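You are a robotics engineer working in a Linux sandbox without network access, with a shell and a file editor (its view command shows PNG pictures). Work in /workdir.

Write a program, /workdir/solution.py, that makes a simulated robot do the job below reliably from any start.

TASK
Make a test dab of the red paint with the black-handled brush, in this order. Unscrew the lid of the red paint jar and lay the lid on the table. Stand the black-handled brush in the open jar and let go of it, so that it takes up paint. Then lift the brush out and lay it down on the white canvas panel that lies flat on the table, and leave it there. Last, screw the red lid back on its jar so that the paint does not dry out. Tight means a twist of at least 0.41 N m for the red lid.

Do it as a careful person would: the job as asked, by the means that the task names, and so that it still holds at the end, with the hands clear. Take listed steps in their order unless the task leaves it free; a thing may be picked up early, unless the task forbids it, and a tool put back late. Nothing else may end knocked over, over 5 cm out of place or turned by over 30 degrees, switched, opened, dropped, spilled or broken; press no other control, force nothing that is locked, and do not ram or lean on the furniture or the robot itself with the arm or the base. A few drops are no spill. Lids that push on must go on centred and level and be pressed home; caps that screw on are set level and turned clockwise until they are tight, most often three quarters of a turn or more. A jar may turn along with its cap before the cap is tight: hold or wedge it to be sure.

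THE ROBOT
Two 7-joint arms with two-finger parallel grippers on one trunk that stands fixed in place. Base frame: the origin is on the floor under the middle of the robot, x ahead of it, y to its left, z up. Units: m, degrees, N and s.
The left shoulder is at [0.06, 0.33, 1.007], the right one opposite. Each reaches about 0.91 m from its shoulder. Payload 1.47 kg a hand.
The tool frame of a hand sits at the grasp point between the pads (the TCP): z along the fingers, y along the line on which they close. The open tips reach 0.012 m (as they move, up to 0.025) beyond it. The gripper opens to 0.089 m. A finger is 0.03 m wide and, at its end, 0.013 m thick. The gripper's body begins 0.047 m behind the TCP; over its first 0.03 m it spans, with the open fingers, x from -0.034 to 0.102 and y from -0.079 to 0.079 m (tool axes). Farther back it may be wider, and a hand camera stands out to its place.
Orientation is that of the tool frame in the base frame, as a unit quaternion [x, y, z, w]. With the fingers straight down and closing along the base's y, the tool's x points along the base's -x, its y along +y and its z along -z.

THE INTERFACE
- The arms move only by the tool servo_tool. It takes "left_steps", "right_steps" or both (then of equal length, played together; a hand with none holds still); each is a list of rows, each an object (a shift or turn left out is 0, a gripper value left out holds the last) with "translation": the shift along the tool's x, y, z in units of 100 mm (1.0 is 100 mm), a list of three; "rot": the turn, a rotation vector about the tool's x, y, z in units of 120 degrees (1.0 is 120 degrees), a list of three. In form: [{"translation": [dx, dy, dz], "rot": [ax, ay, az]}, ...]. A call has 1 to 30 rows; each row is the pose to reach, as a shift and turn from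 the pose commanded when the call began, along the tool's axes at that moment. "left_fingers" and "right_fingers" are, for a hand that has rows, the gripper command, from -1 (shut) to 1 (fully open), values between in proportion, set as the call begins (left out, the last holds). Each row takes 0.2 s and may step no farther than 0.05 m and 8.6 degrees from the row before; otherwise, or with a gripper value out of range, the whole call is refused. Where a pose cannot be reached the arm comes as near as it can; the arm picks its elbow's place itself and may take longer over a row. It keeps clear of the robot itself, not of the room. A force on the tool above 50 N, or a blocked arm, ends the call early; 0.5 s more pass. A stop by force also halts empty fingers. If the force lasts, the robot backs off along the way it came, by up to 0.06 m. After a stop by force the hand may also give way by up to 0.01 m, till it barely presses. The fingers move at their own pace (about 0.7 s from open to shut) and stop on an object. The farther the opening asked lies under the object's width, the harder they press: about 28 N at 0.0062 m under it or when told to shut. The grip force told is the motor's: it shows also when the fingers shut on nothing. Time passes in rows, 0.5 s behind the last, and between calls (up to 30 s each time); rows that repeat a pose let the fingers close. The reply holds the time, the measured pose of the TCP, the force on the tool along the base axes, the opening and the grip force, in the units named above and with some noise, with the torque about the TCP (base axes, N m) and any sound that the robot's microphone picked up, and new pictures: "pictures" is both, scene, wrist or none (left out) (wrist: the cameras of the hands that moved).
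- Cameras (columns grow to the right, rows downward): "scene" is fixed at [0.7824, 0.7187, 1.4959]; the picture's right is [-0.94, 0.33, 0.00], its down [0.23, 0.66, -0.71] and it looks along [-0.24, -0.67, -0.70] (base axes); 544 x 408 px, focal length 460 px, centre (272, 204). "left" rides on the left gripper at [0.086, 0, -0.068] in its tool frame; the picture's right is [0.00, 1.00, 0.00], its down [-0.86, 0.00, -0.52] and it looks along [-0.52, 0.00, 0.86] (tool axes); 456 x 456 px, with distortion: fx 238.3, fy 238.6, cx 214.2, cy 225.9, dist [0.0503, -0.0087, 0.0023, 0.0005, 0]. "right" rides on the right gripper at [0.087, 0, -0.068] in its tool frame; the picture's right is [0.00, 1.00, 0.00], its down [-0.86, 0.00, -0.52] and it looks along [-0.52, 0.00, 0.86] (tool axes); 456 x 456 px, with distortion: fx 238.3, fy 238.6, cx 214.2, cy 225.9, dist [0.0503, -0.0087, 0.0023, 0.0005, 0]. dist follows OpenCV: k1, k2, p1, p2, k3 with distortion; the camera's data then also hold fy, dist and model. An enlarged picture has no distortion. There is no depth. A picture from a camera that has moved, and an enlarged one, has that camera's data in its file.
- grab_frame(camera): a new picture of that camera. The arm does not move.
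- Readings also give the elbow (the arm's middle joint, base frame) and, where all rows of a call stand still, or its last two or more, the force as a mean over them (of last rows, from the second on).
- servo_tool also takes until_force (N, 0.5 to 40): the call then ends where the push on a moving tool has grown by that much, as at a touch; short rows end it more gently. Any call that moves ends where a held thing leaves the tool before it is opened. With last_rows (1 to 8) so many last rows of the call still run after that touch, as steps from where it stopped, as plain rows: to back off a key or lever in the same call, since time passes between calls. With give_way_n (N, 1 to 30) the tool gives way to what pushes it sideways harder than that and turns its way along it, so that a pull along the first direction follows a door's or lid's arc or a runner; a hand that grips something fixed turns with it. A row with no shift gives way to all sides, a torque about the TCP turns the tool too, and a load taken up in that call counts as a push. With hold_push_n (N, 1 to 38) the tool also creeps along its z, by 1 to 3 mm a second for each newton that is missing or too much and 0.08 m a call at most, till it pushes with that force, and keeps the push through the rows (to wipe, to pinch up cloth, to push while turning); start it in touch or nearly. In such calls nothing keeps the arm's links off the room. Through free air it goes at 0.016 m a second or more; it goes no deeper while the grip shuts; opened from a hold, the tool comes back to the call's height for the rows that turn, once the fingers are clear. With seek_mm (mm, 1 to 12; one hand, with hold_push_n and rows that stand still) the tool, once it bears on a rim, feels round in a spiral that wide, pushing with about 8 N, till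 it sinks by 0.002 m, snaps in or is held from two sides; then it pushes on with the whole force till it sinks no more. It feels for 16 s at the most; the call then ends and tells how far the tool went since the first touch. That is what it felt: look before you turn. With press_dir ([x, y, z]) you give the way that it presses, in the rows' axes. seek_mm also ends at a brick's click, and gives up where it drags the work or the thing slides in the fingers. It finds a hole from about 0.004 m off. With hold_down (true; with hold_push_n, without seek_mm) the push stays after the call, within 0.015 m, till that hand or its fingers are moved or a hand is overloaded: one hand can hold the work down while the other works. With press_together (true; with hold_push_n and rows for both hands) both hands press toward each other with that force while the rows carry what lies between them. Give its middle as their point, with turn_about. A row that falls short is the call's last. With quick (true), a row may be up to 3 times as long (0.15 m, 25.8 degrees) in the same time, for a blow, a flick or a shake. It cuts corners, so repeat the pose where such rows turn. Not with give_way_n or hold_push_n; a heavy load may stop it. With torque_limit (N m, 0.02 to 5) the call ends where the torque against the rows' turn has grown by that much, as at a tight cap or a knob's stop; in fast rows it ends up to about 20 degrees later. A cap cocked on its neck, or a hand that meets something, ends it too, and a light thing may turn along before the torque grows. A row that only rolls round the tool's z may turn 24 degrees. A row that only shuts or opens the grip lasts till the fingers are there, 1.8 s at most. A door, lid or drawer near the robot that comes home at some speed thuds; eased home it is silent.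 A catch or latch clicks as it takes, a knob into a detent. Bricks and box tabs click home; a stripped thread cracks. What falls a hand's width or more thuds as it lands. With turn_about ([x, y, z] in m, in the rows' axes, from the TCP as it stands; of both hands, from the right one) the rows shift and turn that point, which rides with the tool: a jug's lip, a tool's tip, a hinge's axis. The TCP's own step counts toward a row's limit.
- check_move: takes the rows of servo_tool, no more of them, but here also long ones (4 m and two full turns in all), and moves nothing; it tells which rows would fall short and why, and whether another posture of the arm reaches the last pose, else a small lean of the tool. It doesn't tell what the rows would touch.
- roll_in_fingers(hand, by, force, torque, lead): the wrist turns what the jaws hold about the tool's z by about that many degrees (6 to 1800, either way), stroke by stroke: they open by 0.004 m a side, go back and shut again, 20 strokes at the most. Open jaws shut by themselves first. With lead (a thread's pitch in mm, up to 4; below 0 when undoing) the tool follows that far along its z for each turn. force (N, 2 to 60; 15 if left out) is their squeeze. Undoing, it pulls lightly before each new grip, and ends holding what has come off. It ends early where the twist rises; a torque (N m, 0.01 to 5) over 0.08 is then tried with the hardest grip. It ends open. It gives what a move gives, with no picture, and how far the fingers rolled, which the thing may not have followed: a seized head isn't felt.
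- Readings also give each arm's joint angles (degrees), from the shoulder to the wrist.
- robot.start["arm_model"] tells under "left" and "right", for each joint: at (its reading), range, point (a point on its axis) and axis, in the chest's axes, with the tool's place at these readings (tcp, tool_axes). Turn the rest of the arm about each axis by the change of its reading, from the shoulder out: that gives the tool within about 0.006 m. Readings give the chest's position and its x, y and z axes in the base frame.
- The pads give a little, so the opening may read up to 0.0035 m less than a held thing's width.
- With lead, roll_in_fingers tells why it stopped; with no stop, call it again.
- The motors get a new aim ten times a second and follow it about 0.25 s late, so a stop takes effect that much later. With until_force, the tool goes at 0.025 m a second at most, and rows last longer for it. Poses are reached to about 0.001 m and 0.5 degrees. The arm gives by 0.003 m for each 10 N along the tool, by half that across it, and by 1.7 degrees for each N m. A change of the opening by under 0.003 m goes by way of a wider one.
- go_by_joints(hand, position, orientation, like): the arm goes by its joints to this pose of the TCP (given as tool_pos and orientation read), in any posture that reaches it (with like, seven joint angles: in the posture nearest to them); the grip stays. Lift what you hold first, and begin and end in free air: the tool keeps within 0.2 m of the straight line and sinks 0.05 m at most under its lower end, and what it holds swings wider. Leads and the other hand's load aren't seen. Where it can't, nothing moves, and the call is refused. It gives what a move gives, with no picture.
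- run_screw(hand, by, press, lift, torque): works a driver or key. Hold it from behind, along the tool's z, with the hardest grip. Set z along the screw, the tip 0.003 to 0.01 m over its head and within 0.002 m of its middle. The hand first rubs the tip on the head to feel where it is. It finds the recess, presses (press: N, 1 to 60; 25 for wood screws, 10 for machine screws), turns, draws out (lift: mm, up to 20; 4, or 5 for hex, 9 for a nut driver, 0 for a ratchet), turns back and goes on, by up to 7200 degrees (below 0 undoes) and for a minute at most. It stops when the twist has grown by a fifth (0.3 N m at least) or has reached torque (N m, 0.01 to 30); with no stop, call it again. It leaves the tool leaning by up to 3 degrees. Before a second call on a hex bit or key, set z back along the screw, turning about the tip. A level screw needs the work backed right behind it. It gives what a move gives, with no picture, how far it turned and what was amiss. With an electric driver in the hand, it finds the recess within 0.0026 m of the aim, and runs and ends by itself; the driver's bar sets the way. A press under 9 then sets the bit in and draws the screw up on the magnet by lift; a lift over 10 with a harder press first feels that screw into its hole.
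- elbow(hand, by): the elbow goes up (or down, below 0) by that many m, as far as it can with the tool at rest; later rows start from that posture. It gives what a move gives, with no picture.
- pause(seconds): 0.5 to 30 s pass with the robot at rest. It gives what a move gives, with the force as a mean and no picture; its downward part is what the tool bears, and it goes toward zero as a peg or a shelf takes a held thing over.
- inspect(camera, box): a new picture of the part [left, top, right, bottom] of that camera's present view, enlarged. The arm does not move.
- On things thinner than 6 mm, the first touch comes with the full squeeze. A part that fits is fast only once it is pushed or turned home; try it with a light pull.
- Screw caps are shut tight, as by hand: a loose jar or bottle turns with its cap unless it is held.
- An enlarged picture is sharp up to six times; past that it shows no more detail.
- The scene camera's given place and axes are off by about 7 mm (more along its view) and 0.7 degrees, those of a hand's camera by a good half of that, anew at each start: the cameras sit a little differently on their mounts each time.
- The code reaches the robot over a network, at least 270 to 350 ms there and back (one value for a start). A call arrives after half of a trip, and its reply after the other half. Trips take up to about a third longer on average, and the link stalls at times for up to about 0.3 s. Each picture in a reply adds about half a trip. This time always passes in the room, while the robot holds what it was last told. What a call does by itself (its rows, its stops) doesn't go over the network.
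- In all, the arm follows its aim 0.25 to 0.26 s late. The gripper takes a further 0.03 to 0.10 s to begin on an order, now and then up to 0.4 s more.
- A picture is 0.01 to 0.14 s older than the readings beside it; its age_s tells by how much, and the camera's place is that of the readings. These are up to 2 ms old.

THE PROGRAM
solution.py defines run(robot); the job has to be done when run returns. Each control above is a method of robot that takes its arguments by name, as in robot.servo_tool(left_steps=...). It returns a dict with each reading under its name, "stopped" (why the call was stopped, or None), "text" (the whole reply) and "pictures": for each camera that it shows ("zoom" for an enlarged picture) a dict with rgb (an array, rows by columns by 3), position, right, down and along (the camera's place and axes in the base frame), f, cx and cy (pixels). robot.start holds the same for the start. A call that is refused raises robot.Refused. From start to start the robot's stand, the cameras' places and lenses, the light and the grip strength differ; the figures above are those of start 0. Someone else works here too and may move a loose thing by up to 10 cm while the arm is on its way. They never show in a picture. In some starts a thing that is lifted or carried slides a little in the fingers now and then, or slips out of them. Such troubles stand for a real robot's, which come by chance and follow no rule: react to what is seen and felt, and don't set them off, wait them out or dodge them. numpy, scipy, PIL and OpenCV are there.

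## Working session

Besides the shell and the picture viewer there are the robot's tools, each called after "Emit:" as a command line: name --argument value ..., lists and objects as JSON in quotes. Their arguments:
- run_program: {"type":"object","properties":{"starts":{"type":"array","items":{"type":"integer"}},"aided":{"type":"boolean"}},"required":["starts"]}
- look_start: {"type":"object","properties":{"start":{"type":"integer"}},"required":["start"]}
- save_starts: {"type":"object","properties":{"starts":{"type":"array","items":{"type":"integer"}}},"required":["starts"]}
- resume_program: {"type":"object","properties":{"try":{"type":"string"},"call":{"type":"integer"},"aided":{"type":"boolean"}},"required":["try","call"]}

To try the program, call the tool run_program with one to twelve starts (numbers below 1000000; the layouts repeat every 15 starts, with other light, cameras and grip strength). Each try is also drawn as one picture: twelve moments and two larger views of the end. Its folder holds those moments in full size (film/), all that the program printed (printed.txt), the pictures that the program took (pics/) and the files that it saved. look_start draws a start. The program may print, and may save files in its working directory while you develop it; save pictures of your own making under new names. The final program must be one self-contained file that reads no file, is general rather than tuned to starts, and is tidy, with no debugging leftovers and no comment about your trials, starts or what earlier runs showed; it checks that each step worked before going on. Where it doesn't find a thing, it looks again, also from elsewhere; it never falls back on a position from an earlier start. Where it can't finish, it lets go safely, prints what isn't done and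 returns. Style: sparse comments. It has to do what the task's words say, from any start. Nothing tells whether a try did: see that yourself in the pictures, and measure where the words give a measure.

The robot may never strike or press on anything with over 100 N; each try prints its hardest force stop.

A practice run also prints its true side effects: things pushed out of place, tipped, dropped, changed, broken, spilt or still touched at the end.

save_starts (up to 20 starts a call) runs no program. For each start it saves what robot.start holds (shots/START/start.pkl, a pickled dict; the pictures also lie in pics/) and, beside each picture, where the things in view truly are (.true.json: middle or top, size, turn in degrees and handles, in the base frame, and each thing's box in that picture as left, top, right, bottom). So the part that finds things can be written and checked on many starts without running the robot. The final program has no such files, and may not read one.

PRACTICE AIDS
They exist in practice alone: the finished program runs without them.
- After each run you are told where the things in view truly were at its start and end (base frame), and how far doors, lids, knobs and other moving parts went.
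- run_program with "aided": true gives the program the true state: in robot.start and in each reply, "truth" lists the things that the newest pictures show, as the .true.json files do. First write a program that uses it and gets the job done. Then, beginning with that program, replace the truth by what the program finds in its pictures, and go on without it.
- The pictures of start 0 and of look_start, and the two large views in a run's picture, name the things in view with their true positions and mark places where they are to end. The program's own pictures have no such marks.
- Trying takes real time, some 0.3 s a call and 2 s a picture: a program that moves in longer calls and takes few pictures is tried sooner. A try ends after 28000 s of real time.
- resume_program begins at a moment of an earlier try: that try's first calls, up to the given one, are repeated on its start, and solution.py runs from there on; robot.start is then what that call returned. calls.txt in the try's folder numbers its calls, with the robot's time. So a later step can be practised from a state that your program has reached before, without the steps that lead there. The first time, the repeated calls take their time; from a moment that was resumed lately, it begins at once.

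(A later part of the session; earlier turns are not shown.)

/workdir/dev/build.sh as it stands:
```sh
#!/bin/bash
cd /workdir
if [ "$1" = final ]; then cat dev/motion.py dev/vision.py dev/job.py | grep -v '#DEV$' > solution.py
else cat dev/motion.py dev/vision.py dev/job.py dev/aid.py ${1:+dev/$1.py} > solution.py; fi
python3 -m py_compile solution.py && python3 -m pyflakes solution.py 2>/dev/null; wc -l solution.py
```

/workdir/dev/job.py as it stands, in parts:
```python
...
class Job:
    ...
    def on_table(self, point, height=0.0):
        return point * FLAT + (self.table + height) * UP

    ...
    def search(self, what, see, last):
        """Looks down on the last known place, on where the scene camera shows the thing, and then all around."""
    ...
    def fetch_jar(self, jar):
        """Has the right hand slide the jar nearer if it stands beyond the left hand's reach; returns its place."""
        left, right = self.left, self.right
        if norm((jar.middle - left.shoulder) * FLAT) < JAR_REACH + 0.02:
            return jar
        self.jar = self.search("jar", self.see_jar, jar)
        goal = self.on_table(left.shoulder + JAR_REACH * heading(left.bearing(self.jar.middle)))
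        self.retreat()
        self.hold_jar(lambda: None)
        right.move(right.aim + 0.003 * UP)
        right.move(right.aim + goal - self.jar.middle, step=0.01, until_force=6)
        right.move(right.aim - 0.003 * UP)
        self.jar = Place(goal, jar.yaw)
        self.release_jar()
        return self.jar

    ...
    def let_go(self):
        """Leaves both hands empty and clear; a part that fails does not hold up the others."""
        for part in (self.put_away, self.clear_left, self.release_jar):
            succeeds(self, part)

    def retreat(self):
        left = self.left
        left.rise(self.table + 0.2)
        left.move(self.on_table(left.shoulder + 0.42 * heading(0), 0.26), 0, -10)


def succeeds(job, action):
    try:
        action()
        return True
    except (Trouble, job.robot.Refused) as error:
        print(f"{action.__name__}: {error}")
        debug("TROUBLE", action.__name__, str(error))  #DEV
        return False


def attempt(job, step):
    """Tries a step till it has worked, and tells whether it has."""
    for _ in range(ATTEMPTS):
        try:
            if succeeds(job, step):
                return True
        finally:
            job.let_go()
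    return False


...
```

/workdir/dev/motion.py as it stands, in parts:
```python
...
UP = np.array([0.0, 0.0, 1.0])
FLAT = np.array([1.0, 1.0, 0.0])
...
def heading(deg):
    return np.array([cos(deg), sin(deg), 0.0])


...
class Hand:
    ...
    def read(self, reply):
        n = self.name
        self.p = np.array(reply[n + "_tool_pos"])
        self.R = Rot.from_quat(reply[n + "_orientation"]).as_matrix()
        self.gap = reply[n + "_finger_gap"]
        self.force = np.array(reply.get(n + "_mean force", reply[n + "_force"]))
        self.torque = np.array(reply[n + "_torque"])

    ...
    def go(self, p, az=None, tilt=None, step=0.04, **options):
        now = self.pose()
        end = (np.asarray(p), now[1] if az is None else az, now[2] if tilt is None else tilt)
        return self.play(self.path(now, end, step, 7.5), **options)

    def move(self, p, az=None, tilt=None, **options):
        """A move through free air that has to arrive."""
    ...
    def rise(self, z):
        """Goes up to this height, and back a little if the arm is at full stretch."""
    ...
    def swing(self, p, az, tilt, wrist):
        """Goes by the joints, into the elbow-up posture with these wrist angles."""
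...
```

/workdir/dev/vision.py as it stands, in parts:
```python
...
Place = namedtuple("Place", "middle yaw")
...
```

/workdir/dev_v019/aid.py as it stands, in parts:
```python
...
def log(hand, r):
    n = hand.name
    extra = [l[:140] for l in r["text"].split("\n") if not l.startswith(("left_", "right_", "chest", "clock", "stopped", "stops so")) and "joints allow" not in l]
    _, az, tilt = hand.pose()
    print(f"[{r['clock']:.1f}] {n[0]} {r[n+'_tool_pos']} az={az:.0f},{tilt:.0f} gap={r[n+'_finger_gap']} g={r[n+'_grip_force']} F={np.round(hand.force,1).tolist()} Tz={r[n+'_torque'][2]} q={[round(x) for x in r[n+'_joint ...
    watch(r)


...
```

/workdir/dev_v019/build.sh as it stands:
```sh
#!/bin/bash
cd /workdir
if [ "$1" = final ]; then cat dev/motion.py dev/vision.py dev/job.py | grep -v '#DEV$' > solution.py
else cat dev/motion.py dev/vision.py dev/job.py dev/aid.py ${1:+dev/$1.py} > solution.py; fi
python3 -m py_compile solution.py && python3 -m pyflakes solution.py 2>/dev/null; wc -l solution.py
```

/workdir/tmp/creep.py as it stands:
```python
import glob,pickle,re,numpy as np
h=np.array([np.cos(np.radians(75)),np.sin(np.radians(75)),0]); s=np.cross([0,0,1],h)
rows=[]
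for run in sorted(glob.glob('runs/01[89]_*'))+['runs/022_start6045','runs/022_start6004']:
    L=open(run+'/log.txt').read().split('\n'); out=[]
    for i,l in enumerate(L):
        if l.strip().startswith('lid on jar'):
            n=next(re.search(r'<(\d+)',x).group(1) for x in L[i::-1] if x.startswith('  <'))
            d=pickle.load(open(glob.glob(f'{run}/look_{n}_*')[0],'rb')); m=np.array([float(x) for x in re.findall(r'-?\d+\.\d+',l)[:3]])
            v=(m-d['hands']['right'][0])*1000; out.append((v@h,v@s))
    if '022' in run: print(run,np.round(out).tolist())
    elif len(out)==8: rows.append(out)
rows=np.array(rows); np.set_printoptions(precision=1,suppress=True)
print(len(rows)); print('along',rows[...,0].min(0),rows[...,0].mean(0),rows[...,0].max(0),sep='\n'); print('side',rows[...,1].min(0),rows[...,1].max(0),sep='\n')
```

Emit:
run_program --starts '[6000,6107,6004,6045,6015,6040,6147,6001]' --aided true

```text
start 6000: the program ran to its end; ended at 439 s after 266 calls; force stops 0; side effects: none; picture: runs/024_start6000/film.png
truly, at the start (base frame, m): jar of red paint middle [0.65, 0.15, 0.781], turned -90.0 degrees; paint brush middle [0.65, 0.3, 0.753], turned -90.0 degrees; small canvas panel middle [0.68, -0.16, 0.752], turned -90.0 degrees; red lid middle [0.65, 0.15, 0.809], turned -90.0 degrees
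truly, at the end (base frame, m): jar of red paint middle [0.689, 0.159, 0.781], turned -80.0 degrees; paint brush middle [0.68, -0.162, 0.757], turned -38.0 degrees; small canvas panel middle [0.681, -0.16, 0.752], turned -90.0 degrees; red lid middle [0.689, 0.159, 0.809], turned -90.0 degrees
truly, parts that move: black turntable turns from 0 (shut) to 360 (open) degrees: -0 at the start, -0 to -0 on the way, -0 at the end
Done.

start 6107: the program ran to its end; ended at 441 s after 278 calls; force stops 0; side effects: none; picture: runs/024_start6107/film.png
truly, at the start (base frame, m): jar of red paint middle [0.65, 0.1, 0.781], turned -90.0 degrees; paint brush middle [0.65, 0.25, 0.753], turned -90.0 degrees; small canvas panel middle [0.68, -0.21, 0.752], turned -90.0 degrees; red lid middle [0.65, 0.1, 0.809], turned -90.0 degrees
truly, at the end (base frame, m): jar of red paint middle [0.652, 0.059, 0.781], turned -80.0 degrees; paint brush middle [0.68, -0.21, 0.757], turned -39.0 degrees; small canvas panel middle [0.68, -0.21, 0.752], turned -90.0 degrees; red lid middle [0.652, 0.059, 0.809], turned -93.0 degrees
truly, parts that move: black turntable turns from 0 (shut) to 360 (open) degrees: -0 at the start, -0 to -0 on the way, -0 at the end
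Done.

start 6004: the program ran to its end; ended at 410 s after 267 calls; force stops 0; side effects: none; picture: runs/024_start6004/film.png
truly, at the start (base frame, m): jar of red paint middle [0.65, 0.05, 0.781], turned -90.0 degrees; paint brush middle [0.65, 0.2, 0.753], turned -90.0 degrees; small canvas panel middle [0.68, -0.26, 0.752], turned -90.0 degrees; red lid middle [0.65, 0.05, 0.809], turned -90.0 degrees
truly, at the end (base frame, m): jar of red paint middle [0.562, 0.05, 0.781], turned -80.0 degrees; paint brush middle [0.678, -0.257, 0.757], turned -38.0 degrees; small canvas panel middle [0.68, -0.26, 0.752], turned -90.0 degrees; red lid middle [0.562, 0.05, 0.809], turned -91.0 degrees
truly, parts that move: black turntable turns from 0 (shut) to 360 (open) degrees: -0 at the start, -0 to -0 on the way, -0 at the end
Done.

start 6045: the program ran to its end; ended at 390 s after 251 calls; force stops 0; side effects: none; picture: runs/024_start6045/film.png
truly, at the start (base frame, m): jar of red paint middle [0.65, 0.15, 0.781], turned -90.0 degrees; paint brush middle [0.65, 0.3, 0.753], turned -90.0 degrees; small canvas panel middle [0.68, -0.16, 0.752], turned -90.0 degrees; red lid middle [0.65, 0.15, 0.809], turned -90.0 degrees
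truly, at the end (base frame, m): jar of red paint middle [0.597, 0.092, 0.781], turned -80.0 degrees; paint brush middle [0.679, -0.163, 0.757], turned -39.0 degrees; small canvas panel middle [0.681, -0.159, 0.752], turned -90.0 degrees; red lid middle [0.597, 0.092, 0.809], turned -90.0 degrees
truly, parts that move: black turntable turns from 0 (shut) to 360 (open) degrees: -0 at the start, -0 to -0 on the way, -0 at the end
Done.

start 6015: the program ran to its end; ended at 505 s after 294 calls; force stops 0; side effects: none; picture: runs/024_start6015/film.png
truly, at the start (base frame, m): jar of red paint middle [0.65, 0.15, 0.781], turned -90.0 degrees; paint brush middle [0.65, 0.3, 0.753], turned -90.0 degrees; small canvas panel middle [0.68, -0.16, 0.752], turned -90.0 degrees; red lid middle [0.65, 0.15, 0.809], turned -90.0 degrees
truly, at the end (base frame, m): jar of red paint middle [0.657, 0.15, 0.781], turned -81.0 degrees; paint brush middle [0.682, -0.16, 0.757], turned -38.0 degrees; small canvas panel middle [0.681, -0.16, 0.752], turned -90.0 degrees; red lid middle [0.657, 0.15, 0.809], turned -88.0 degrees
truly, parts that move: black turntable turns from 0 (shut) to 360 (open) degrees: -0 at the start, -0 to -0 on the way, -0 at the end
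dip_brush: the brush is not in the fingers (opening 0 mm)
dip_brush: the brush lay too near the jar or its lid, and was first laid aside
Done.

start 6040: the program ran to its end; ended at 430 s after 247 calls; force stops 0; side effects: none; picture: runs/024_start6040/film.png
truly, at the start (base frame, m): jar of red paint middle [0.65, 0.05, 0.781], turned -90.0 degrees; paint brush middle [0.65, 0.2, 0.753], turned -90.0 degrees; small canvas panel middle [0.68, -0.26, 0.752], turned -90.0 degrees; red lid middle [0.65, 0.05, 0.809], turned -90.0 degrees
truly, at the end (base frame, m): jar of red paint middle [0.66, 0.08, 0.781], turned -78.0 degrees; paint brush middle [0.677, 0.102, 0.825], turned -125.0 degrees; small canvas panel middle [0.68, -0.26, 0.752], turned -90.0 degrees; red lid middle [0.554, 0.14, 0.756], turned 171.0 degrees
truly, parts that move: black turntable turns from 0 (shut) to 360 (open) degrees: -0 at the start, -0 to -0 on the way, -0 at the end
dip_brush: the right hand did not arrive (out of reach)
dab: the left hand did not arrive (out of reach)
dab: the left hand did not arrive (out of reach)
dab: the left hand did not arrive (out of reach)
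dab: the left hand did not arrive (out of reach)
dab: the left hand did not arrive (out of reach)
close_jar: the brush still stands in the jar
close_jar: the brush still stands in the jar
close_jar: the brush still stands in the jar
close_jar: the brush still stands in the jar
close_jar: the brush still stands in the jar
Not done: lay the brush on the panel; screw the red lid back on.

start 6147: the program ran to its end; ended at 456 s after 269 calls; force stops 0; side effects: none; picture: runs/024_start6147/film.png
truly, at the start (base frame, m): jar of red paint middle [0.65, 0.1, 0.781], turned -90.0 degrees; paint brush middle [0.65, 0.25, 0.753], turned -90.0 degrees; small canvas panel middle [0.68, -0.21, 0.752], turned -90.0 degrees; red lid middle [0.65, 0.1, 0.809], turned -90.0 degrees
truly, at the end (base frame, m): jar of red paint middle [0.654, 0.064, 0.781], turned -80.0 degrees; paint brush middle [0.68, -0.21, 0.757], turned -39.0 degrees; small canvas panel middle [0.68, -0.21, 0.752], turned -90.0 degrees; red lid middle [0.654, 0.064, 0.809], turned -87.0 degrees
truly, parts that move: black turntable turns from 0 (shut) to 360 (open) degrees: -0 at the start, -0 to -0 on the way, -0 at the end
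Done.

start 6001: the program ran to its end; ended at 451 s after 285 calls; force stops 0; side effects: none; picture: runs/024_start6001/film.png
truly, at the start (base frame, m): jar of red paint middle [0.65, 0.05, 0.781], turned -90.0 degrees; paint brush middle [0.65, 0.2, 0.753], turned -90.0 degrees; small canvas panel middle [0.68, -0.26, 0.752], turned -90.0 degrees; red lid middle [0.65, 0.05, 0.809], turned -90.0 degrees
truly, at the end (base frame, m): jar of red paint middle [0.677, 0.122, 0.781], turned -80.0 degrees; paint brush middle [0.675, -0.256, 0.757], turned -39.0 degrees; small canvas panel middle [0.68, -0.261, 0.752], turned -90.0 degrees; red lid middle [0.677, 0.122, 0.809], turned -88.0 degrees
truly, parts that move: black turntable turns from 0 (shut) to 360 (open) degrees: -0 at the start, -0 to -0 on the way, -0 at the end
Done.
```

```bash
cd /workdir && python3 dev/sum.py '024_*' | grep -v '!' | cut -c1-200; f() { sed -E 's/ Tz=[-0-9.]+//; s/ g=[0-9.]+//; s/ F=\[[^]]*\]//' | cut -c1-${1:-230}; }; grep -B5 -A3 "TROUBLE dip_brush" runs/024_start6040/log.txt | grep -v "^  <" | f; grep -m1 -B12 "TROUBLE dab" runs/024_start6040/log.txt | grep -v "^  <" | f; grep -E "^\[" runs/019_start777/log.txt | awk '{print $2,$6,$(NF-6),$(NF-5),$(NF-4),$(NF-3),$(NF-2),$(NF-1),$NF}' | grep "az=-[0-9]*,-38" | head -3;  grep -B3 "not in the fingers" runs/024_start6015/log.txt | f 120
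```

```text
6000 fing 1.00 tab +0.4 pull 0/0/0 sag 25>26.0,38>39.0 tipz 1 stand 0.64@67 in 45 held -0,1,0 s0.83 t0 sunk 1.9 turn 255 +4 0.59 -0.55 srch 4 g 28 MOVED:jar90
6001 fing 1.00 tab +0.6 pull 0/0/0 sag 25>24.5,38>38.0 tipz 3 stand 0.68@62 in 42 held 0,3,-0 s0.87 t0 sunk 2.4 turn 255 +4 0.6 -0.61 srch 4 g 28 MOVED:jar86
6004 fing 1.00 tab +0.2 pull 0/0/0 sag 25>23.0,38>38.0 tipz 8 stand 0.68@52 in 45 held -1,-0,-0 s0.84 t0 sunk 2.4 turn 254 +5 0.61 -0.58 srch 3 g 28 MOVED:jar83 MOVED:panel28
6015 fing 1.00 tab +0.4 pull 0/0/0 sag 25>25.5,38>37.5 tipz 4 stand 0.18@-47 in 45 held -1,1,1 s0.87 t1 sunk 1.6 turn 252 +4 0.6 -0.57 srch 5 g 28 MISS:black-handled
6040 fing 1.00 tab +0.4 pull 0/0/0 sag 25>24.5,38>38.0 tipz 4/3 stand 0.23@13 in  held  sunk  turn - +0 - srch 6 g 28 MOVED:jar82
6045 fing 1.00 tab +0.4 pull -0/0/0 sag 25>24.0,38>37.5 tipz 5 stand 0.70@64 in 42 held -1,-0,0 s0.88 t0 sunk 2.1 turn 254 +5 0.61 -0.63 srch 3 g 28 MOVED:jar82
6107 fing 1.00 tab +0.3 pull 0/0/0 sag 25>24.0,38>38.0 tipz 4 stand 0.69@56 in 45 held -0,-0,-0 s0.86 t0 sunk 2.5 turn 254 +5 0.62 -0.6 srch 4 g 28 MOVED:jar92
6147 fing 1.00 tab +0.2 pull -0/-0/-0 sag 25>25.5,38>37.5 tipz 1 stand 0.69@59 in 45 held 0,2,0 s0.87 t0 sunk 2.2 turn 254 +4 0.59 -0.56 srch 4 g 28 MOVED:jar82
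[224.6] r [0.6571, 0.0655, 0.7874] az=75,-71 gap=0.0527 q=[31, 53, -11, 90, 114, 59, -140]  
      T jar of red paint [0.66, 0.077, 0.781] -79.0 0
[225.6] r [0.6572, 0.0658, 0.7874] az=75,-71 gap=0.0527 q=[31, 53, -11, 90, 114, 59, -140]  
[226.6] r [0.6582, 0.0675, 0.7873] az=75,-71 gap=0.0527 q=[31, 53, -11, 90, 114, 58, -140]  
      T jar of red paint [0.661, 0.079, 0.781] -79.0 0
  TROUBLE dip_brush the right hand did not arrive (out of reach)
[227.9] l [0.4795, 0.3303, 1.0095] az=-0,-10 gap=0.0053 q=[34, -22, -30, 132, -14, 58, 11]  
      T paint brush [0.498, 0.33, 0.978] 0.0 14
[231.7] l [0.6499, 0.226, 0.8707] az=-90,-25 gap=0.0053 q=[28, 34, -33, 93, 48, 66, -114]  
[361.5] l [0.6739, 0.0983, 0.8732] az=-128,23 gap=0.0056 q=[165, -78, -88, 77, -100, 104, -69]  
      T paint brush [0.675, 0.101, 0.835] -129.0 60
[363.6] l [0.6849, 0.1118, 0.9214] az=-128,23 gap=0.0056 q=[166, -74, -86, 72, -98, 106, -74]  
      T paint brush [0.686, 0.114, 0.883] -129.0 60
[368.4] l [0.6848, 0.112, 0.9223] az=-128,23 gap=0.0056 q=[166, -74, -86, 72, -98, 106, -74]  
      T paint brush [0.686, 0.114, 0.884] -129.0 60
[370.5] l [0.6846, 0.1114, 0.9517] az=-128,23 gap=0.0056 q=[167, -72, -85, 69, -96, 108, -75]  
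      T paint brush [0.686, 0.113, 0.914] -129.0 60
[371.9] l [0.6753, 0.0767, 0.943] az=-117,15 gap=0.0056 q=[175, -69, -92, 57, -86, 106, -67]  ['left hand out of reach, approached as far as the arm can: row 3 (row 3: joint 1 at its end (1 is at the shoulder); short by 0.005 m an
      T paint brush [0.674, 0.075, 0.905] -118.0 53
[372.9] l [0.6748, 0.0744, 0.943] az=-117,15 gap=0.0056 q=[176, -70, -92, 56, -86, 106, -67]  ['left hand out of reach, approached as far as the arm can: row 1 (row 1: joint 1 at its end (1 is at the shoulder); short by 0.005 m an
      T paint brush [0.674, 0.072, 0.905] -117.0 52
  TROUBLE dab the left hand did not arrive (out of reach)
l az=-39,-38 q=[60, 40, -20, 95, 37, 11, -24]
l az=-37,-38 q=[60, 54, -25, 74, 33, 21, -13]
l az=-37,-38 q=[58, 60, -21, 72, 34, 15, -15]
[204.8] l [0.5708, 0.2801, 0.7796] az=-65,-10 gap=0.0 q=[17, 23, -14, 122, 26, 33, -82]  
      T jar of red paint [0.653, 0.15, 0.781] -79.0 0
      T paint brush [0.592, 0.238, 0.753] -67.0 45
  TROUBLE dip_brush the brush is not in the fingers (opening 0 mm)
```

```bash
cd /workdir && cat > tmp/qs.py <<'E'
import glob,re,sys,numpy as np
for pat in sys.argv[1:]:
  Q=[]
  for f in sorted(glob.glob(f'runs/{pat}/log.txt')):
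    q=np.array([eval(m.group(1)) for l in open(f) for m in [re.search(r'\] l .* q=(\[[^]]*\])',l)] if m]); Q.append(np.r_[q.min(0),q.max(0)])
  Q=np.array(Q); print(pat,Q[:,:7].min(0),Q[:,7:].max(0)); print('  q1max',Q[:,7])
E
python3 tmp/qs.py '017_*' '018_*' '019_*' '021_*' '022_*' '024_*'; grep -E "^\[.*\] l" runs/024_start6040/log.txt | awk '{t=$1; gsub(/[\[\]]/,"",t); if (t>225 && t<300) print}' | sed -E 's/ gap=.* q=/ /' | cut -c1-90 | awk 'NR%2==0'
```

```text
017_* [ -12  -53 -137   49  -44    3 -130] [130  78  29 154  72  90 136]
  q1max [130  76 123  70  65  76  74  71 126 129 123  72]
018_* [ -21  -48 -137   53  -45    5 -127] [130  73  33 153  69  88 139]
  q1max [ 75  67  68 130 129  73  74  60 130 129 124  72]
019_* [ -22  -49 -136   25  -45    5 -127] [130  71  32 153  66  87 135]
  q1max [ 66  72  74 129 128  74  80  59  74  69 130  76]
021_* [ -40  -48 -144   19  -43    4 -161] [164  76  49 166  68  90 139]
  q1max [ 54  67  76 128  18 164  75  68  82  74]
022_* [ -32  -48 -137   16  -46  -15 -160] [130  78  35 166  72  95 141]
  q1max [ 20 130  64  68 124  68  65  71  92 119  71  22]
024_* [ -26  -95 -116   53 -110    4 -157] [176  71  32 152  61 117 132]
  q1max [ 65  62  80  53 176  56  55  63]
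[23.1] l [0.5507, 0.1254, 0.7989] az=75,-25 [26, 30, 5, 106, -32, 56, 128]  
[28.0] l [0.5506, 0.1255, 0.8708] az=75,-25 [27, 23, 6, 104, -29, 64, 123]  
[227.9] l [0.4795, 0.3303, 1.0095] az=-0,-10 [34, -22, -30, 132, -14, 58, 11]  
[233.0] l [0.6493, 0.227, 0.8102] az=-90,-25 [27, 40, -32, 95, 53, 61, -119]  
[237.4] l [0.6494, 0.2265, 0.779] az=-90,-25 [26, 43, -30, 95, 54, 59, -121] row 12 (left 
[239.9] l [0.6494, 0.2267, 0.8287] az=-90,-25 [27, 38, -31, 95, 50, 62, -117]  
[242.4] l [0.6499, 0.2259, 0.8713] az=-90,-25 [27, 34, -32, 94, 47, 66, -114]  
[258.7] l [0.4815, 0.3298, 1.011] az=0,-10 [63, -33, -52, 130, -31, 64, 25]  
[289.2] l [0.6751, 0.0801, 0.912] az=-180,16 [156, -57, -106, 86, -69, 70, -122]  
[295.7] l [0.6501, 0.2253, 0.8543] az=-90,-25 [129, -63, -106, 95, -40, 60, -63]  
[299.3] l [0.6495, 0.226, 0.7932] az=-90,-25 [131, -67, -111, 96, -44, 54, -63]  
```

```bash
cd /workdir && for r in 017_start20 019_start2017 021_start5014; do echo $r; grep -E "^\[.*\] l|==" runs/$r/log.txt | sed -E 's/ gap=.* q=/ /' | cut -c1-80 | python3 -c "
import sys,re
last=None
for l in sys.stdin:
    m=re.findall(r'\[([-\d, ]+)\]',l)
    if '==' in l: print(l.strip()); continue
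    q=eval(m[-1])
    if last is None or abs(q[0]-last)>22: print(l.strip()); last=q[0]
"; done
```

```text
017_start20
== unscrew the red lid and lay it on the table
[3.7] l [0.3453, 0.1847, 1.1272] az=-27,-20 [26, -46, 0, 135, 1, 71, 0]
[122.7] l [0.5448, 0.1808, 0.8503] az=75,14 [0, 16, 13, 118, 14, 48, 78]
== stand the brush in the jar
[165.8] l [0.651, 0.0997, 0.937] az=-121,15 [51, 38, -36, 78, 6, 68, -102]
== lay the brush on the panel
[226.6] l [0.5902, -0.1316, 0.9606] az=-41,-35 [74, 32, -38, 97, 39, 26, -26]
== screw the red lid back on
[301.9] l [0.6537, 0.0979, 0.83] az=35,14 [42, 58, -45, 64, 47, 84, 33]
[379.4] l [0.4789, 0.3305, 1.0102] az=0,-10 [130, 27, -137, 131, 23, 61, -18]
019_start2017
== unscrew the red lid and lay it on the table
[3.6] l [0.3505, 0.1742, 1.112] az=-28,-20 [28, -45, 0, 137, 0, 68, 0]
== stand the brush in the jar
[160.6] l [0.6364, 0.0332, 0.9377] az=-125,15 [54, 41, -34, 72, 7, 70, -100]
== lay the brush on the panel
== screw the red lid back on
021_start5014
== unscrew the red lid and lay it on the table
[3.6] l [0.3647, 0.1431, 1.098] az=-32,-20 [30, -40, 1, 136, 1, 64, -1]
[125.0] l [0.5501, 0.1396, 0.8535] az=75,14 [7, 19, 11, 114, 14, 49, 82]
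== stand the brush in the jar
[171.2] l [0.6368, 0.0337, 0.9355] az=-125,15 [54, 41, -33, 72, 7, 70, -100]
== lay the brush on the panel
== screw the red lid back on
[317.3] l [0.4723, 0.2154, 0.9607] az=-15,-35 [164, 30, -144, 155, 46, 19, -33]
[322.6] l [0.5993, 0.1904, 0.8734] az=75,14 [57, 39, -60, 100, 50, 72, 55]
```

```bash
cd /workdir && python3 - <<'E'
p='dev/job.py'; s=open(p).read()
def rep(a,b,n=1):
    global s
    assert s.count(a)==n,(a,s.count(a))
    s=s.replace(a,b)
rep('''        right.move(right.aim + 0.003 * UP)
        right.move(right.aim + goal - self.jar.middle, step=0.01, until_force=6)
        right.move(right.aim - 0.003 * UP)
        self.jar = Place(goal, jar.yaw)
''','''        start = right.p
        right.go(right.aim + 0.004 * UP)
        right.go(right.aim + goal - self.jar.middle, step=0.01, until_force=8)
        right.go(right.aim - 0.004 * UP)
        self.jar = Place(self.jar.middle + (right.p - start) * FLAT, jar.yaw)
''')
old=s[s.index("    def retreat"):s.index("def succeeds")]
rep(old,'''    def retreat(self):
        """Takes the left hand out of the way, and its arm back into a plain posture."""
        left = self.left
        left.rise(self.table + 0.24)
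        left.swing(self.on_table(left.shoulder + 0.42 * heading(0), 0.28), 0, -15, [0, 60, 0])


''')
rep('''        finally:
            job.let_go()
''','''        finally:
            job.let_go()
        succeeds(job, job.retreat)
''')
open(p,'w').write(s)
E
dev/build.sh
```

```text
1237 solution.py
```

Emit:
run_program --starts '[44,45,46,47,48,49,50,51,52,53,54,55]'

```text
start 44: the program ran to its end; ended at 384 s after 239 calls; force stops 0; side effects: none; picture: runs/025_start44/film.png
truly, at the start (base frame, m): jar of red paint middle [0.65, 0.1, 0.781], turned -90.0 degrees; paint brush middle [0.65, 0.25, 0.753], turned -90.0 degrees; small canvas panel middle [0.68, -0.21, 0.752], turned -90.0 degrees; red lid middle [0.65, 0.1, 0.809], turned -90.0 degrees
truly, at the end (base frame, m): jar of red paint middle [0.649, 0.094, 0.781], turned -80.0 degrees; paint brush middle [0.684, -0.209, 0.757], turned -37.0 degrees; small canvas panel middle [0.68, -0.21, 0.752], turned -90.0 degrees; red lid middle [0.649, 0.094, 0.809], turned -89.0 degrees
truly, parts that move: black turntable turns from 0 (shut) to 360 (open) degrees: -0 at the start, -0 to -0 on the way, -0 at the end
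Done.

start 45: the program ran to its end; ended at 391 s after 238 calls; force stops 0; side effects: none; picture: runs/025_start45/film.png
truly, at the start (base frame, m): jar of red paint middle [0.65, 0.15, 0.781], turned -90.0 degrees; paint brush middle [0.65, 0.3, 0.753], turned -90.0 degrees; small canvas panel middle [0.68, -0.16, 0.752], turned -90.0 degrees; red lid middle [0.65, 0.15, 0.809], turned -90.0 degrees
truly, at the end (base frame, m): jar of red paint middle [0.65, 0.148, 0.781], turned -80.0 degrees; paint brush middle [0.682, -0.161, 0.757], turned -39.0 degrees; small canvas panel middle [0.68, -0.16, 0.752], turned -90.0 degrees; red lid middle [0.65, 0.148, 0.809], turned -94.0 degrees
truly, parts that move: black turntable turns from 0 (shut) to 360 (open) degrees: -0 at the start, -0 to -0 on the way, -0 at the end
Done.

start 46: the program ran to its end; ended at 355 s after 223 calls; force stops 0; side effects: none; picture: runs/025_start46/film.png
truly, at the start (base frame, m): jar of red paint middle [0.65, 0.05, 0.781], turned -90.0 degrees; paint brush middle [0.65, 0.2, 0.753], turned -90.0 degrees; small canvas panel middle [0.68, -0.26, 0.752], turned -90.0 degrees; red lid middle [0.65, 0.05, 0.809], turned -90.0 degrees
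truly, at the end (base frame, m): jar of red paint middle [0.65, 0.047, 0.781], turned -80.0 degrees; paint brush middle [0.676, -0.259, 0.757], turned -39.0 degrees; small canvas panel middle [0.68, -0.261, 0.752], turned -90.0 degrees; red lid middle [0.65, 0.047, 0.809], turned -89.0 degrees
truly, parts that move: black turntable turns from 0 (shut) to 360 (open) degrees: -0 at the start, -0 to -0 on the way, -0 at the end
Done.

start 47: the program ran to its end; ended at 379 s after 233 calls; force stops 0; side effects: none; picture: runs/025_start47/film.png
truly, at the start (base frame, m): jar of red paint middle [0.65, 0.1, 0.781], turned -90.0 degrees; paint brush middle [0.65, 0.25, 0.753], turned -90.0 degrees; small canvas panel middle [0.68, -0.21, 0.752], turned -90.0 degrees; red lid middle [0.65, 0.1, 0.809], turned -90.0 degrees
truly, at the end (base frame, m): jar of red paint middle [0.65, 0.098, 0.781], turned -79.0 degrees; paint brush middle [0.678, -0.209, 0.757], turned -38.0 degrees; small canvas panel middle [0.681, -0.21, 0.752], turned -90.0 degrees; red lid middle [0.65, 0.098, 0.809], turned -89.0 degrees
truly, parts that move: black turntable turns from 0 (shut) to 360 (open) degrees: -0 at the start, -0 to -0 on the way, -0 at the end
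Done.

start 48: the program ran to its end; ended at 360 s after 223 calls; force stops 0; side effects: none; picture: runs/025_start48/film.png
truly, at the start (base frame, m): jar of red paint middle [0.65, 0.15, 0.781], turned -90.0 degrees; paint brush middle [0.65, 0.3, 0.753], turned -90.0 degrees; small canvas panel middle [0.68, -0.16, 0.752], turned -90.0 degrees; red lid middle [0.65, 0.15, 0.809], turned -90.0 degrees
truly, at the end (base frame, m): jar of red paint middle [0.65, 0.147, 0.781], turned -80.0 degrees; paint brush middle [0.68, -0.16, 0.757], turned -39.0 degrees; small canvas panel middle [0.68, -0.161, 0.752], turned -90.0 degrees; red lid middle [0.65, 0.147, 0.809], turned -90.0 degrees
truly, parts that move: black turntable turns from 0 (shut) to 360 (open) degrees: -0 at the start, -0 to -0 on the way, -0 at the end
Done.

start 49: the program ran to its end; ended at 386 s after 222 calls; force stops 0; side effects: none; picture: runs/025_start49/film.png
truly, at the start (base frame, m): jar of red paint middle [0.65, 0.05, 0.781], turned -90.0 degrees; paint brush middle [0.65, 0.2, 0.753], turned -90.0 degrees; small canvas panel middle [0.68, -0.26, 0.752], turned -90.0 degrees; red lid middle [0.65, 0.05, 0.809], turned -90.0 degrees
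truly, at the end (base frame, m): jar of red paint middle [0.651, 0.046, 0.781], turned -80.0 degrees; paint brush middle [0.676, -0.258, 0.757], turned -38.0 degrees; small canvas panel middle [0.68, -0.261, 0.752], turned -90.0 degrees; red lid middle [0.651, 0.046, 0.809], turned -91.0 degrees
truly, parts that move: black turntable turns from 0 (shut) to 360 (open) degrees: -0 at the start, -0 to -0 on the way, -0 at the end
Done.

start 50: the program ran to its end; ended at 352 s after 222 calls; force stops 0; side effects: none; picture: runs/025_start50/film.png
truly, at the start (base frame, m): jar of red paint middle [0.65, 0.1, 0.781], turned -90.0 degrees; paint brush middle [0.65, 0.25, 0.753], turned -90.0 degrees; small canvas panel middle [0.68, -0.21, 0.752], turned -90.0 degrees; red lid middle [0.65, 0.1, 0.809], turned -90.0 degrees
truly, at the end (base frame, m): jar of red paint middle [0.651, 0.095, 0.781], turned -79.0 degrees; paint brush middle [0.683, -0.212, 0.757], turned -39.0 degrees; small canvas panel middle [0.68, -0.21, 0.752], turned -90.0 degrees; red lid middle [0.651, 0.095, 0.809], turned -86.0 degrees
truly, parts that move: black turntable turns from 0 (shut) to 360 (open) degrees: -0 at the start, -0 to -0 on the way, -0 at the end
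Done.

start 51: the program ran to its end; ended at 362 s after 230 calls; force stops 0; side effects: none; picture: runs/025_start51/film.png
truly, at the start (base frame, m): jar of red paint middle [0.65, 0.15, 0.781], turned -90.0 degrees; paint brush middle [0.65, 0.3, 0.753], turned -90.0 degrees; small canvas panel middle [0.68, -0.16, 0.752], turned -90.0 degrees; red lid middle [0.65, 0.15, 0.809], turned -90.0 degrees
truly, at the end (base frame, m): jar of red paint middle [0.65, 0.147, 0.781], turned -80.0 degrees; paint brush middle [0.679, -0.161, 0.757], turned -39.0 degrees; small canvas panel middle [0.68, -0.16, 0.752], turned -90.0 degrees; red lid middle [0.65, 0.147, 0.809], turned -91.0 degrees
truly, parts that move: black turntable turns from 0 (shut) to 360 (open) degrees: -0 at the start, -0 to -0 on the way, -0 at the end
Done.

start 52: the program ran to its end; ended at 389 s after 230 calls; force stops 0; side effects: none; picture: runs/025_start52/film.png
truly, at the start (base frame, m): jar of red paint middle [0.65, 0.05, 0.781], turned -90.0 degrees; paint brush middle [0.65, 0.2, 0.753], turned -90.0 degrees; small canvas panel middle [0.68, -0.26, 0.752], turned -90.0 degrees; red lid middle [0.65, 0.05, 0.809], turned -90.0 degrees
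truly, at the end (base frame, m): jar of red paint middle [0.65, 0.047, 0.781], turned -80.0 degrees; paint brush middle [0.674, -0.258, 0.757], turned -39.0 degrees; small canvas panel middle [0.68, -0.261, 0.752], turned -90.0 degrees; red lid middle [0.65, 0.047, 0.809], turned -88.0 degrees
truly, parts that move: black turntable turns from 0 (shut) to 360 (open) degrees: -0 at the start, -0 to -0 on the way, -0 at the end
Done.

start 53: the program ran to its end; ended at 362 s after 229 calls; force stops 0; side effects: none; picture: runs/025_start53/film.png
truly, at the start (base frame, m): jar of red paint middle [0.65, 0.1, 0.781], turned -90.0 degrees; paint brush middle [0.65, 0.25, 0.753], turned -90.0 degrees; small canvas panel middle [0.68, -0.21, 0.752], turned -90.0 degrees; red lid middle [0.65, 0.1, 0.809], turned -90.0 degrees
truly, at the end (base frame, m): jar of red paint middle [0.652, 0.095, 0.781], turned -80.0 degrees; paint brush middle [0.683, -0.214, 0.757], turned -38.0 degrees; small canvas panel middle [0.68, -0.21, 0.752], turned -90.0 degrees; red lid middle [0.652, 0.095, 0.809], turned -89.0 degrees
truly, parts that move: black turntable turns from 0 (shut) to 360 (open) degrees: -0 at the start, -0 to -0 on the way, -0 at the end
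Done.

start 54: the program ran to its end; ended at 347 s after 224 calls; force stops 0; side effects: none; picture: runs/025_start54/film.png
truly, at the start (base frame, m): jar of red paint middle [0.65, 0.15, 0.781], turned -90.0 degrees; paint brush middle [0.65, 0.3, 0.753], turned -90.0 degrees; small canvas panel middle [0.68, -0.16, 0.752], turned -90.0 degrees; red lid middle [0.65, 0.15, 0.809], turned -90.0 degrees
truly, at the end (base frame, m): jar of red paint middle [0.65, 0.144, 0.781], turned -80.0 degrees; paint brush middle [0.68, -0.161, 0.757], turned -39.0 degrees; small canvas panel middle [0.68, -0.161, 0.752], turned -90.0 degrees; red lid middle [0.65, 0.144, 0.809], turned -88.0 degrees
truly, parts that move: black turntable turns from 0 (shut) to 360 (open) degrees: -0 at the start, -0 to -0 on the way, -0 at the end
Done.

start 55: the program ran to its end; ended at 361 s after 230 calls; force stops 0; side effects: none; picture: runs/025_start55/film.png
truly, at the start (base frame, m): jar of red paint middle [0.65, 0.05, 0.781], turned -90.0 degrees; paint brush middle [0.65, 0.2, 0.753], turned -90.0 degrees; small canvas panel middle [0.68, -0.26, 0.752], turned -90.0 degrees; red lid middle [0.65, 0.05, 0.809], turned -90.0 degrees
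truly, at the end (base frame, m): jar of red paint middle [0.649, 0.047, 0.781], turned -80.0 degrees; paint brush middle [0.677, -0.255, 0.757], turned -39.0 degrees; small canvas panel middle [0.68, -0.26, 0.752], turned -90.0 degrees; red lid middle [0.649, 0.047, 0.809], turned -93.0 degrees
truly, parts that move: black turntable turns from 0 (shut) to 360 (open) degrees: -0 at the start, -0 to -0 on the way, -0 at the end
Done.
```

```bash
cd /workdir; python3 dev/sum.py '025_*' | cut -c1-180; sed -i "s/glob.glob('runs\/01\[89\]_\*'))+\['runs\/022_start6045','runs\/022_start6004'\]/glob.glob('runs\/025_*'))/" tmp/creep.py; python3 tmp/creep.py; for s in 44 45 50; do grep -E "twist|turned" runs/025_start$s/log.txt | tr -s ' ' | tr '\n' ';'; echo; done; grep -h -A1 "az=68,14" runs/025_start4[4-7]/log.txt | grep -o "az=[0-9]*,14.*Tz=[-0-9.]*"
```

```text
  44 fing 1.00 tab +0.4 pull 0/0/0 sag 25>25.5,38>38.5 tipz 0 stand 0.66@56 in 48 held -0,3,-0 s0.86 t0 sunk 2.5 turn 254 +5 0.59 -0.57 srch 3 g 28
  45 fing 1.00 tab +0.4 pull -0/-0/-0 sag 25>26.0,38>38.0 tipz 1 stand 0.65@62 in 44 held -1,-2,1 s0.83 t0 sunk 1.9 turn 255 +6 0.68 -0.65 srch 5 g 28
  46 fing 1.00 tab +0.2 pull 0/0/0 sag 25>24.5,38>37.0 tipz 6 stand 0.64@52 in 46 held -0,2,0 s0.84 t0 sunk 2.4 turn 254 +5 0.61 -0.65 srch 3 g 28
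  47 fing 1.00 tab +0.4 pull 0/0/0 sag 25>26.5,38>37.5 tipz 0 stand 0.70@56 in 46 held -0,0,0 s0.84 t0 sunk 1.9 turn 254 +4 0.59 -0.54 srch 3 g 29
  48 fing 1.00 tab +0.3 pull 0/0/0 sag 25>25.0,38>37.5 tipz 3 stand 0.74@61 in 45 held 0,-1,-1 s0.86 t0 sunk 2.9 turn 254 +5 0.62 -0.6 srch 3 g 28
  49 fing 1.00 tab +0.2 pull -0/-0/0 sag 25>24.5,38>38.0 tipz 4 stand 0.67@51 in 46 held 0,1,0 s0.82 t0 sunk 2.3 turn 253 +5 0.65 -0.63 srch 3 g 28
  50 fing 1.00 tab +0.4 pull 0/0/0 sag 25>23.0,38>38.0 tipz 7 stand 0.71@56 in 44 held -0,1,-0 s0.89 t0 sunk 2.9 turn 254 +4 0.61 -0.53 srch 3 g 28
  51 fing 1.00 tab +0.4 pull 0/0/0 sag 25>25.5,38>38.0 tipz 5 stand 0.63@62 in 44 held -0,-0,1 s0.84 t1 sunk 1.7 turn 254 +5 0.63 -0.6 srch 3 g 28
  52 fing 1.00 tab +0.2 pull 0/0/0 sag 25>24.5,38>37.5 tipz 4 stand 0.72@54 in 46 held 0,-1,-1 s0.87 t0 sunk 2.7 turn 253 +5 0.67 -0.63 srch 3 g 28 MOVED:panel30
  53 fing 1.00 tab +0.3 pull -0/-0/-0 sag 25>25.0,38>37.0 tipz 4 stand 0.69@50 in 44 held -0,2,-0 s0.84 t0 sunk 2.6 turn 254 +5 0.61 -0.66 srch 3 g 28
  54 fing 1.00 tab +0.4 pull 0/0/0 sag 25>25.5,38>37.5 tipz 5 stand 0.68@63 in 45 held 0,0,-0 s0.86 t0 sunk 2.5 turn 255 +5 0.62 -0.59 srch 3 g 28
  55 fing 1.00 tab +0.3 pull 0/0/0 sag 25>22.0,38>38.0 tipz 8 stand 0.69@52 in 42 held -1,-0,0 s0.83 t0 sunk 2.2 turn 254 +6 0.68 -0.65 srch 3 g 29
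12
along
[11.3  7.6  6.8  6.5 11.5 11.2 11.6 11.8]
[12.3 10.5 10.2 10.1 12.6 12.6 12.6 12.6]
[12.8 12.8 12.8 12.7 13.7 13.4 13.4 13.4]
side
[-0.9 -1.2 -0.9 -1.2 -0.9 -1.2 -1.  -0.8]
[ 0.4 -0.1  0.1 -0.   0.3  0.5  0.3  0.3]
 turned 75.0 0.02; turned 150.0 0.02; turned 225.0 0.05; turned 253.6113 -0.35; twist 0.33 -0.35; twist 0.4 -0.37; twist 0.5 -0.47; twist 0.55 -0.52; twist 0.59 -0.57;
 turned 75.0 0.03; turned 150.0 0.06; turned 225.0 0.05; turned 254.7486 -0.18; twist 0.26 -0.27; twist 0.44 -0.43; twist 0.46 -0.44; twist 0.52 -0.53; twist 0.57 -0.55; twist 0.68 -0.65;
 turned 75.0 0.07; turned 150.0 0.09; turned 225.0 0.02; turned 254.3082 -0.29; twist 0.2 -0.24; twist 0.44 -0.43; twist 0.49 -0.51; twist 0.61 -0.53;
az=68,14 gap=0.0579 g=27.6 F=[-0.6, -1.8, -2.1] Tz=-0.42
az=113,14 gap=0.0579 g=28.3 F=[0.5, -3.0, -0.6] Tz=-0.03
az=68,14 gap=0.0579 g=27.5 F=[-0.5, -1.1, 0.4] Tz=-0.44
az=112,14 gap=0.0579 g=27.0 F=[2.0, -1.9, 1.5] Tz=-0.02
az=68,14 gap=0.0575 g=27.9 F=[-1.7, -1.0, -0.6] Tz=0.68
az=68,14 gap=0.0675 g=0.1 F=[-0.0, -0.4, -0.1] Tz=0.02
az=68,14 gap=0.0675 g=0.1 F=[0.0, 1.2, -0.6] Tz=0.0
az=68,14 gap=0.0675 g=0.0 F=[0.5, -0.4, -0.5] Tz=0.02
az=68,14 gap=0.0675 g=0.0 F=[-0.4, -0.3, 0.3] Tz=0.03
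az=68,14 gap=0.0576 g=27.4 F=[-3.3, -1.4, 1.3] Tz=-0.4
az=112,14 gap=0.0576 g=27.7 F=[0.0, -2.1, -0.5] Tz=-0.09
az=68,14 gap=0.0576 g=27.9 F=[-1.8, -0.3, 3.1] Tz=-0.48
az=112,14 gap=0.0576 g=27.6 F=[0.6, -0.3, 0.7] Tz=-0.08
```

```bash
cd /workdir && ls && cat dev/build.sh && wc -l dev/*.py solution.py
```

```text
__pycache__
dev
dev_v019
pics
runs
shots
solution.py
start0
tmp
#!/bin/bash
cd /workdir
if [ "$1" = final ]; then cat dev/motion.py dev/vision.py dev/job.py | grep -v '#DEV$' > solution.py
else cat dev/motion.py dev/vision.py dev/job.py dev/aid.py ${1:+dev/$1.py} > solution.py; fi
python3 -m py_compile solution.py && python3 -m pyflakes solution.py 2>/dev/null; wc -l solution.py
    50 dev/aid.py
   142 dev/base.py
    44 dev/e1.py
    34 dev/e10.py
    20 dev/e11.py
    23 dev/e12.py
    22 dev/e13.py
    43 dev/e2.py
    38 dev/e3.py
    56 dev/e4.py
    15 dev/e5.py
    37 dev/e6.py
    50 dev/e7.py
    64 dev/e8.py
    41 dev/e9.py
    40 dev/fault.py
   727 dev/job.py
   297 dev/job0.py
    68 dev/kin.py
     9 dev/mont.py
   198 dev/motion.py
    65 dev/moved.py
    12 dev/show.py
    25 dev/sum.py
    27 dev/t1.py
   262 dev/vision.py
    39 dev/vision0.py
    24 dev/vt.py
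  1237 solution.py
  3709 total
```

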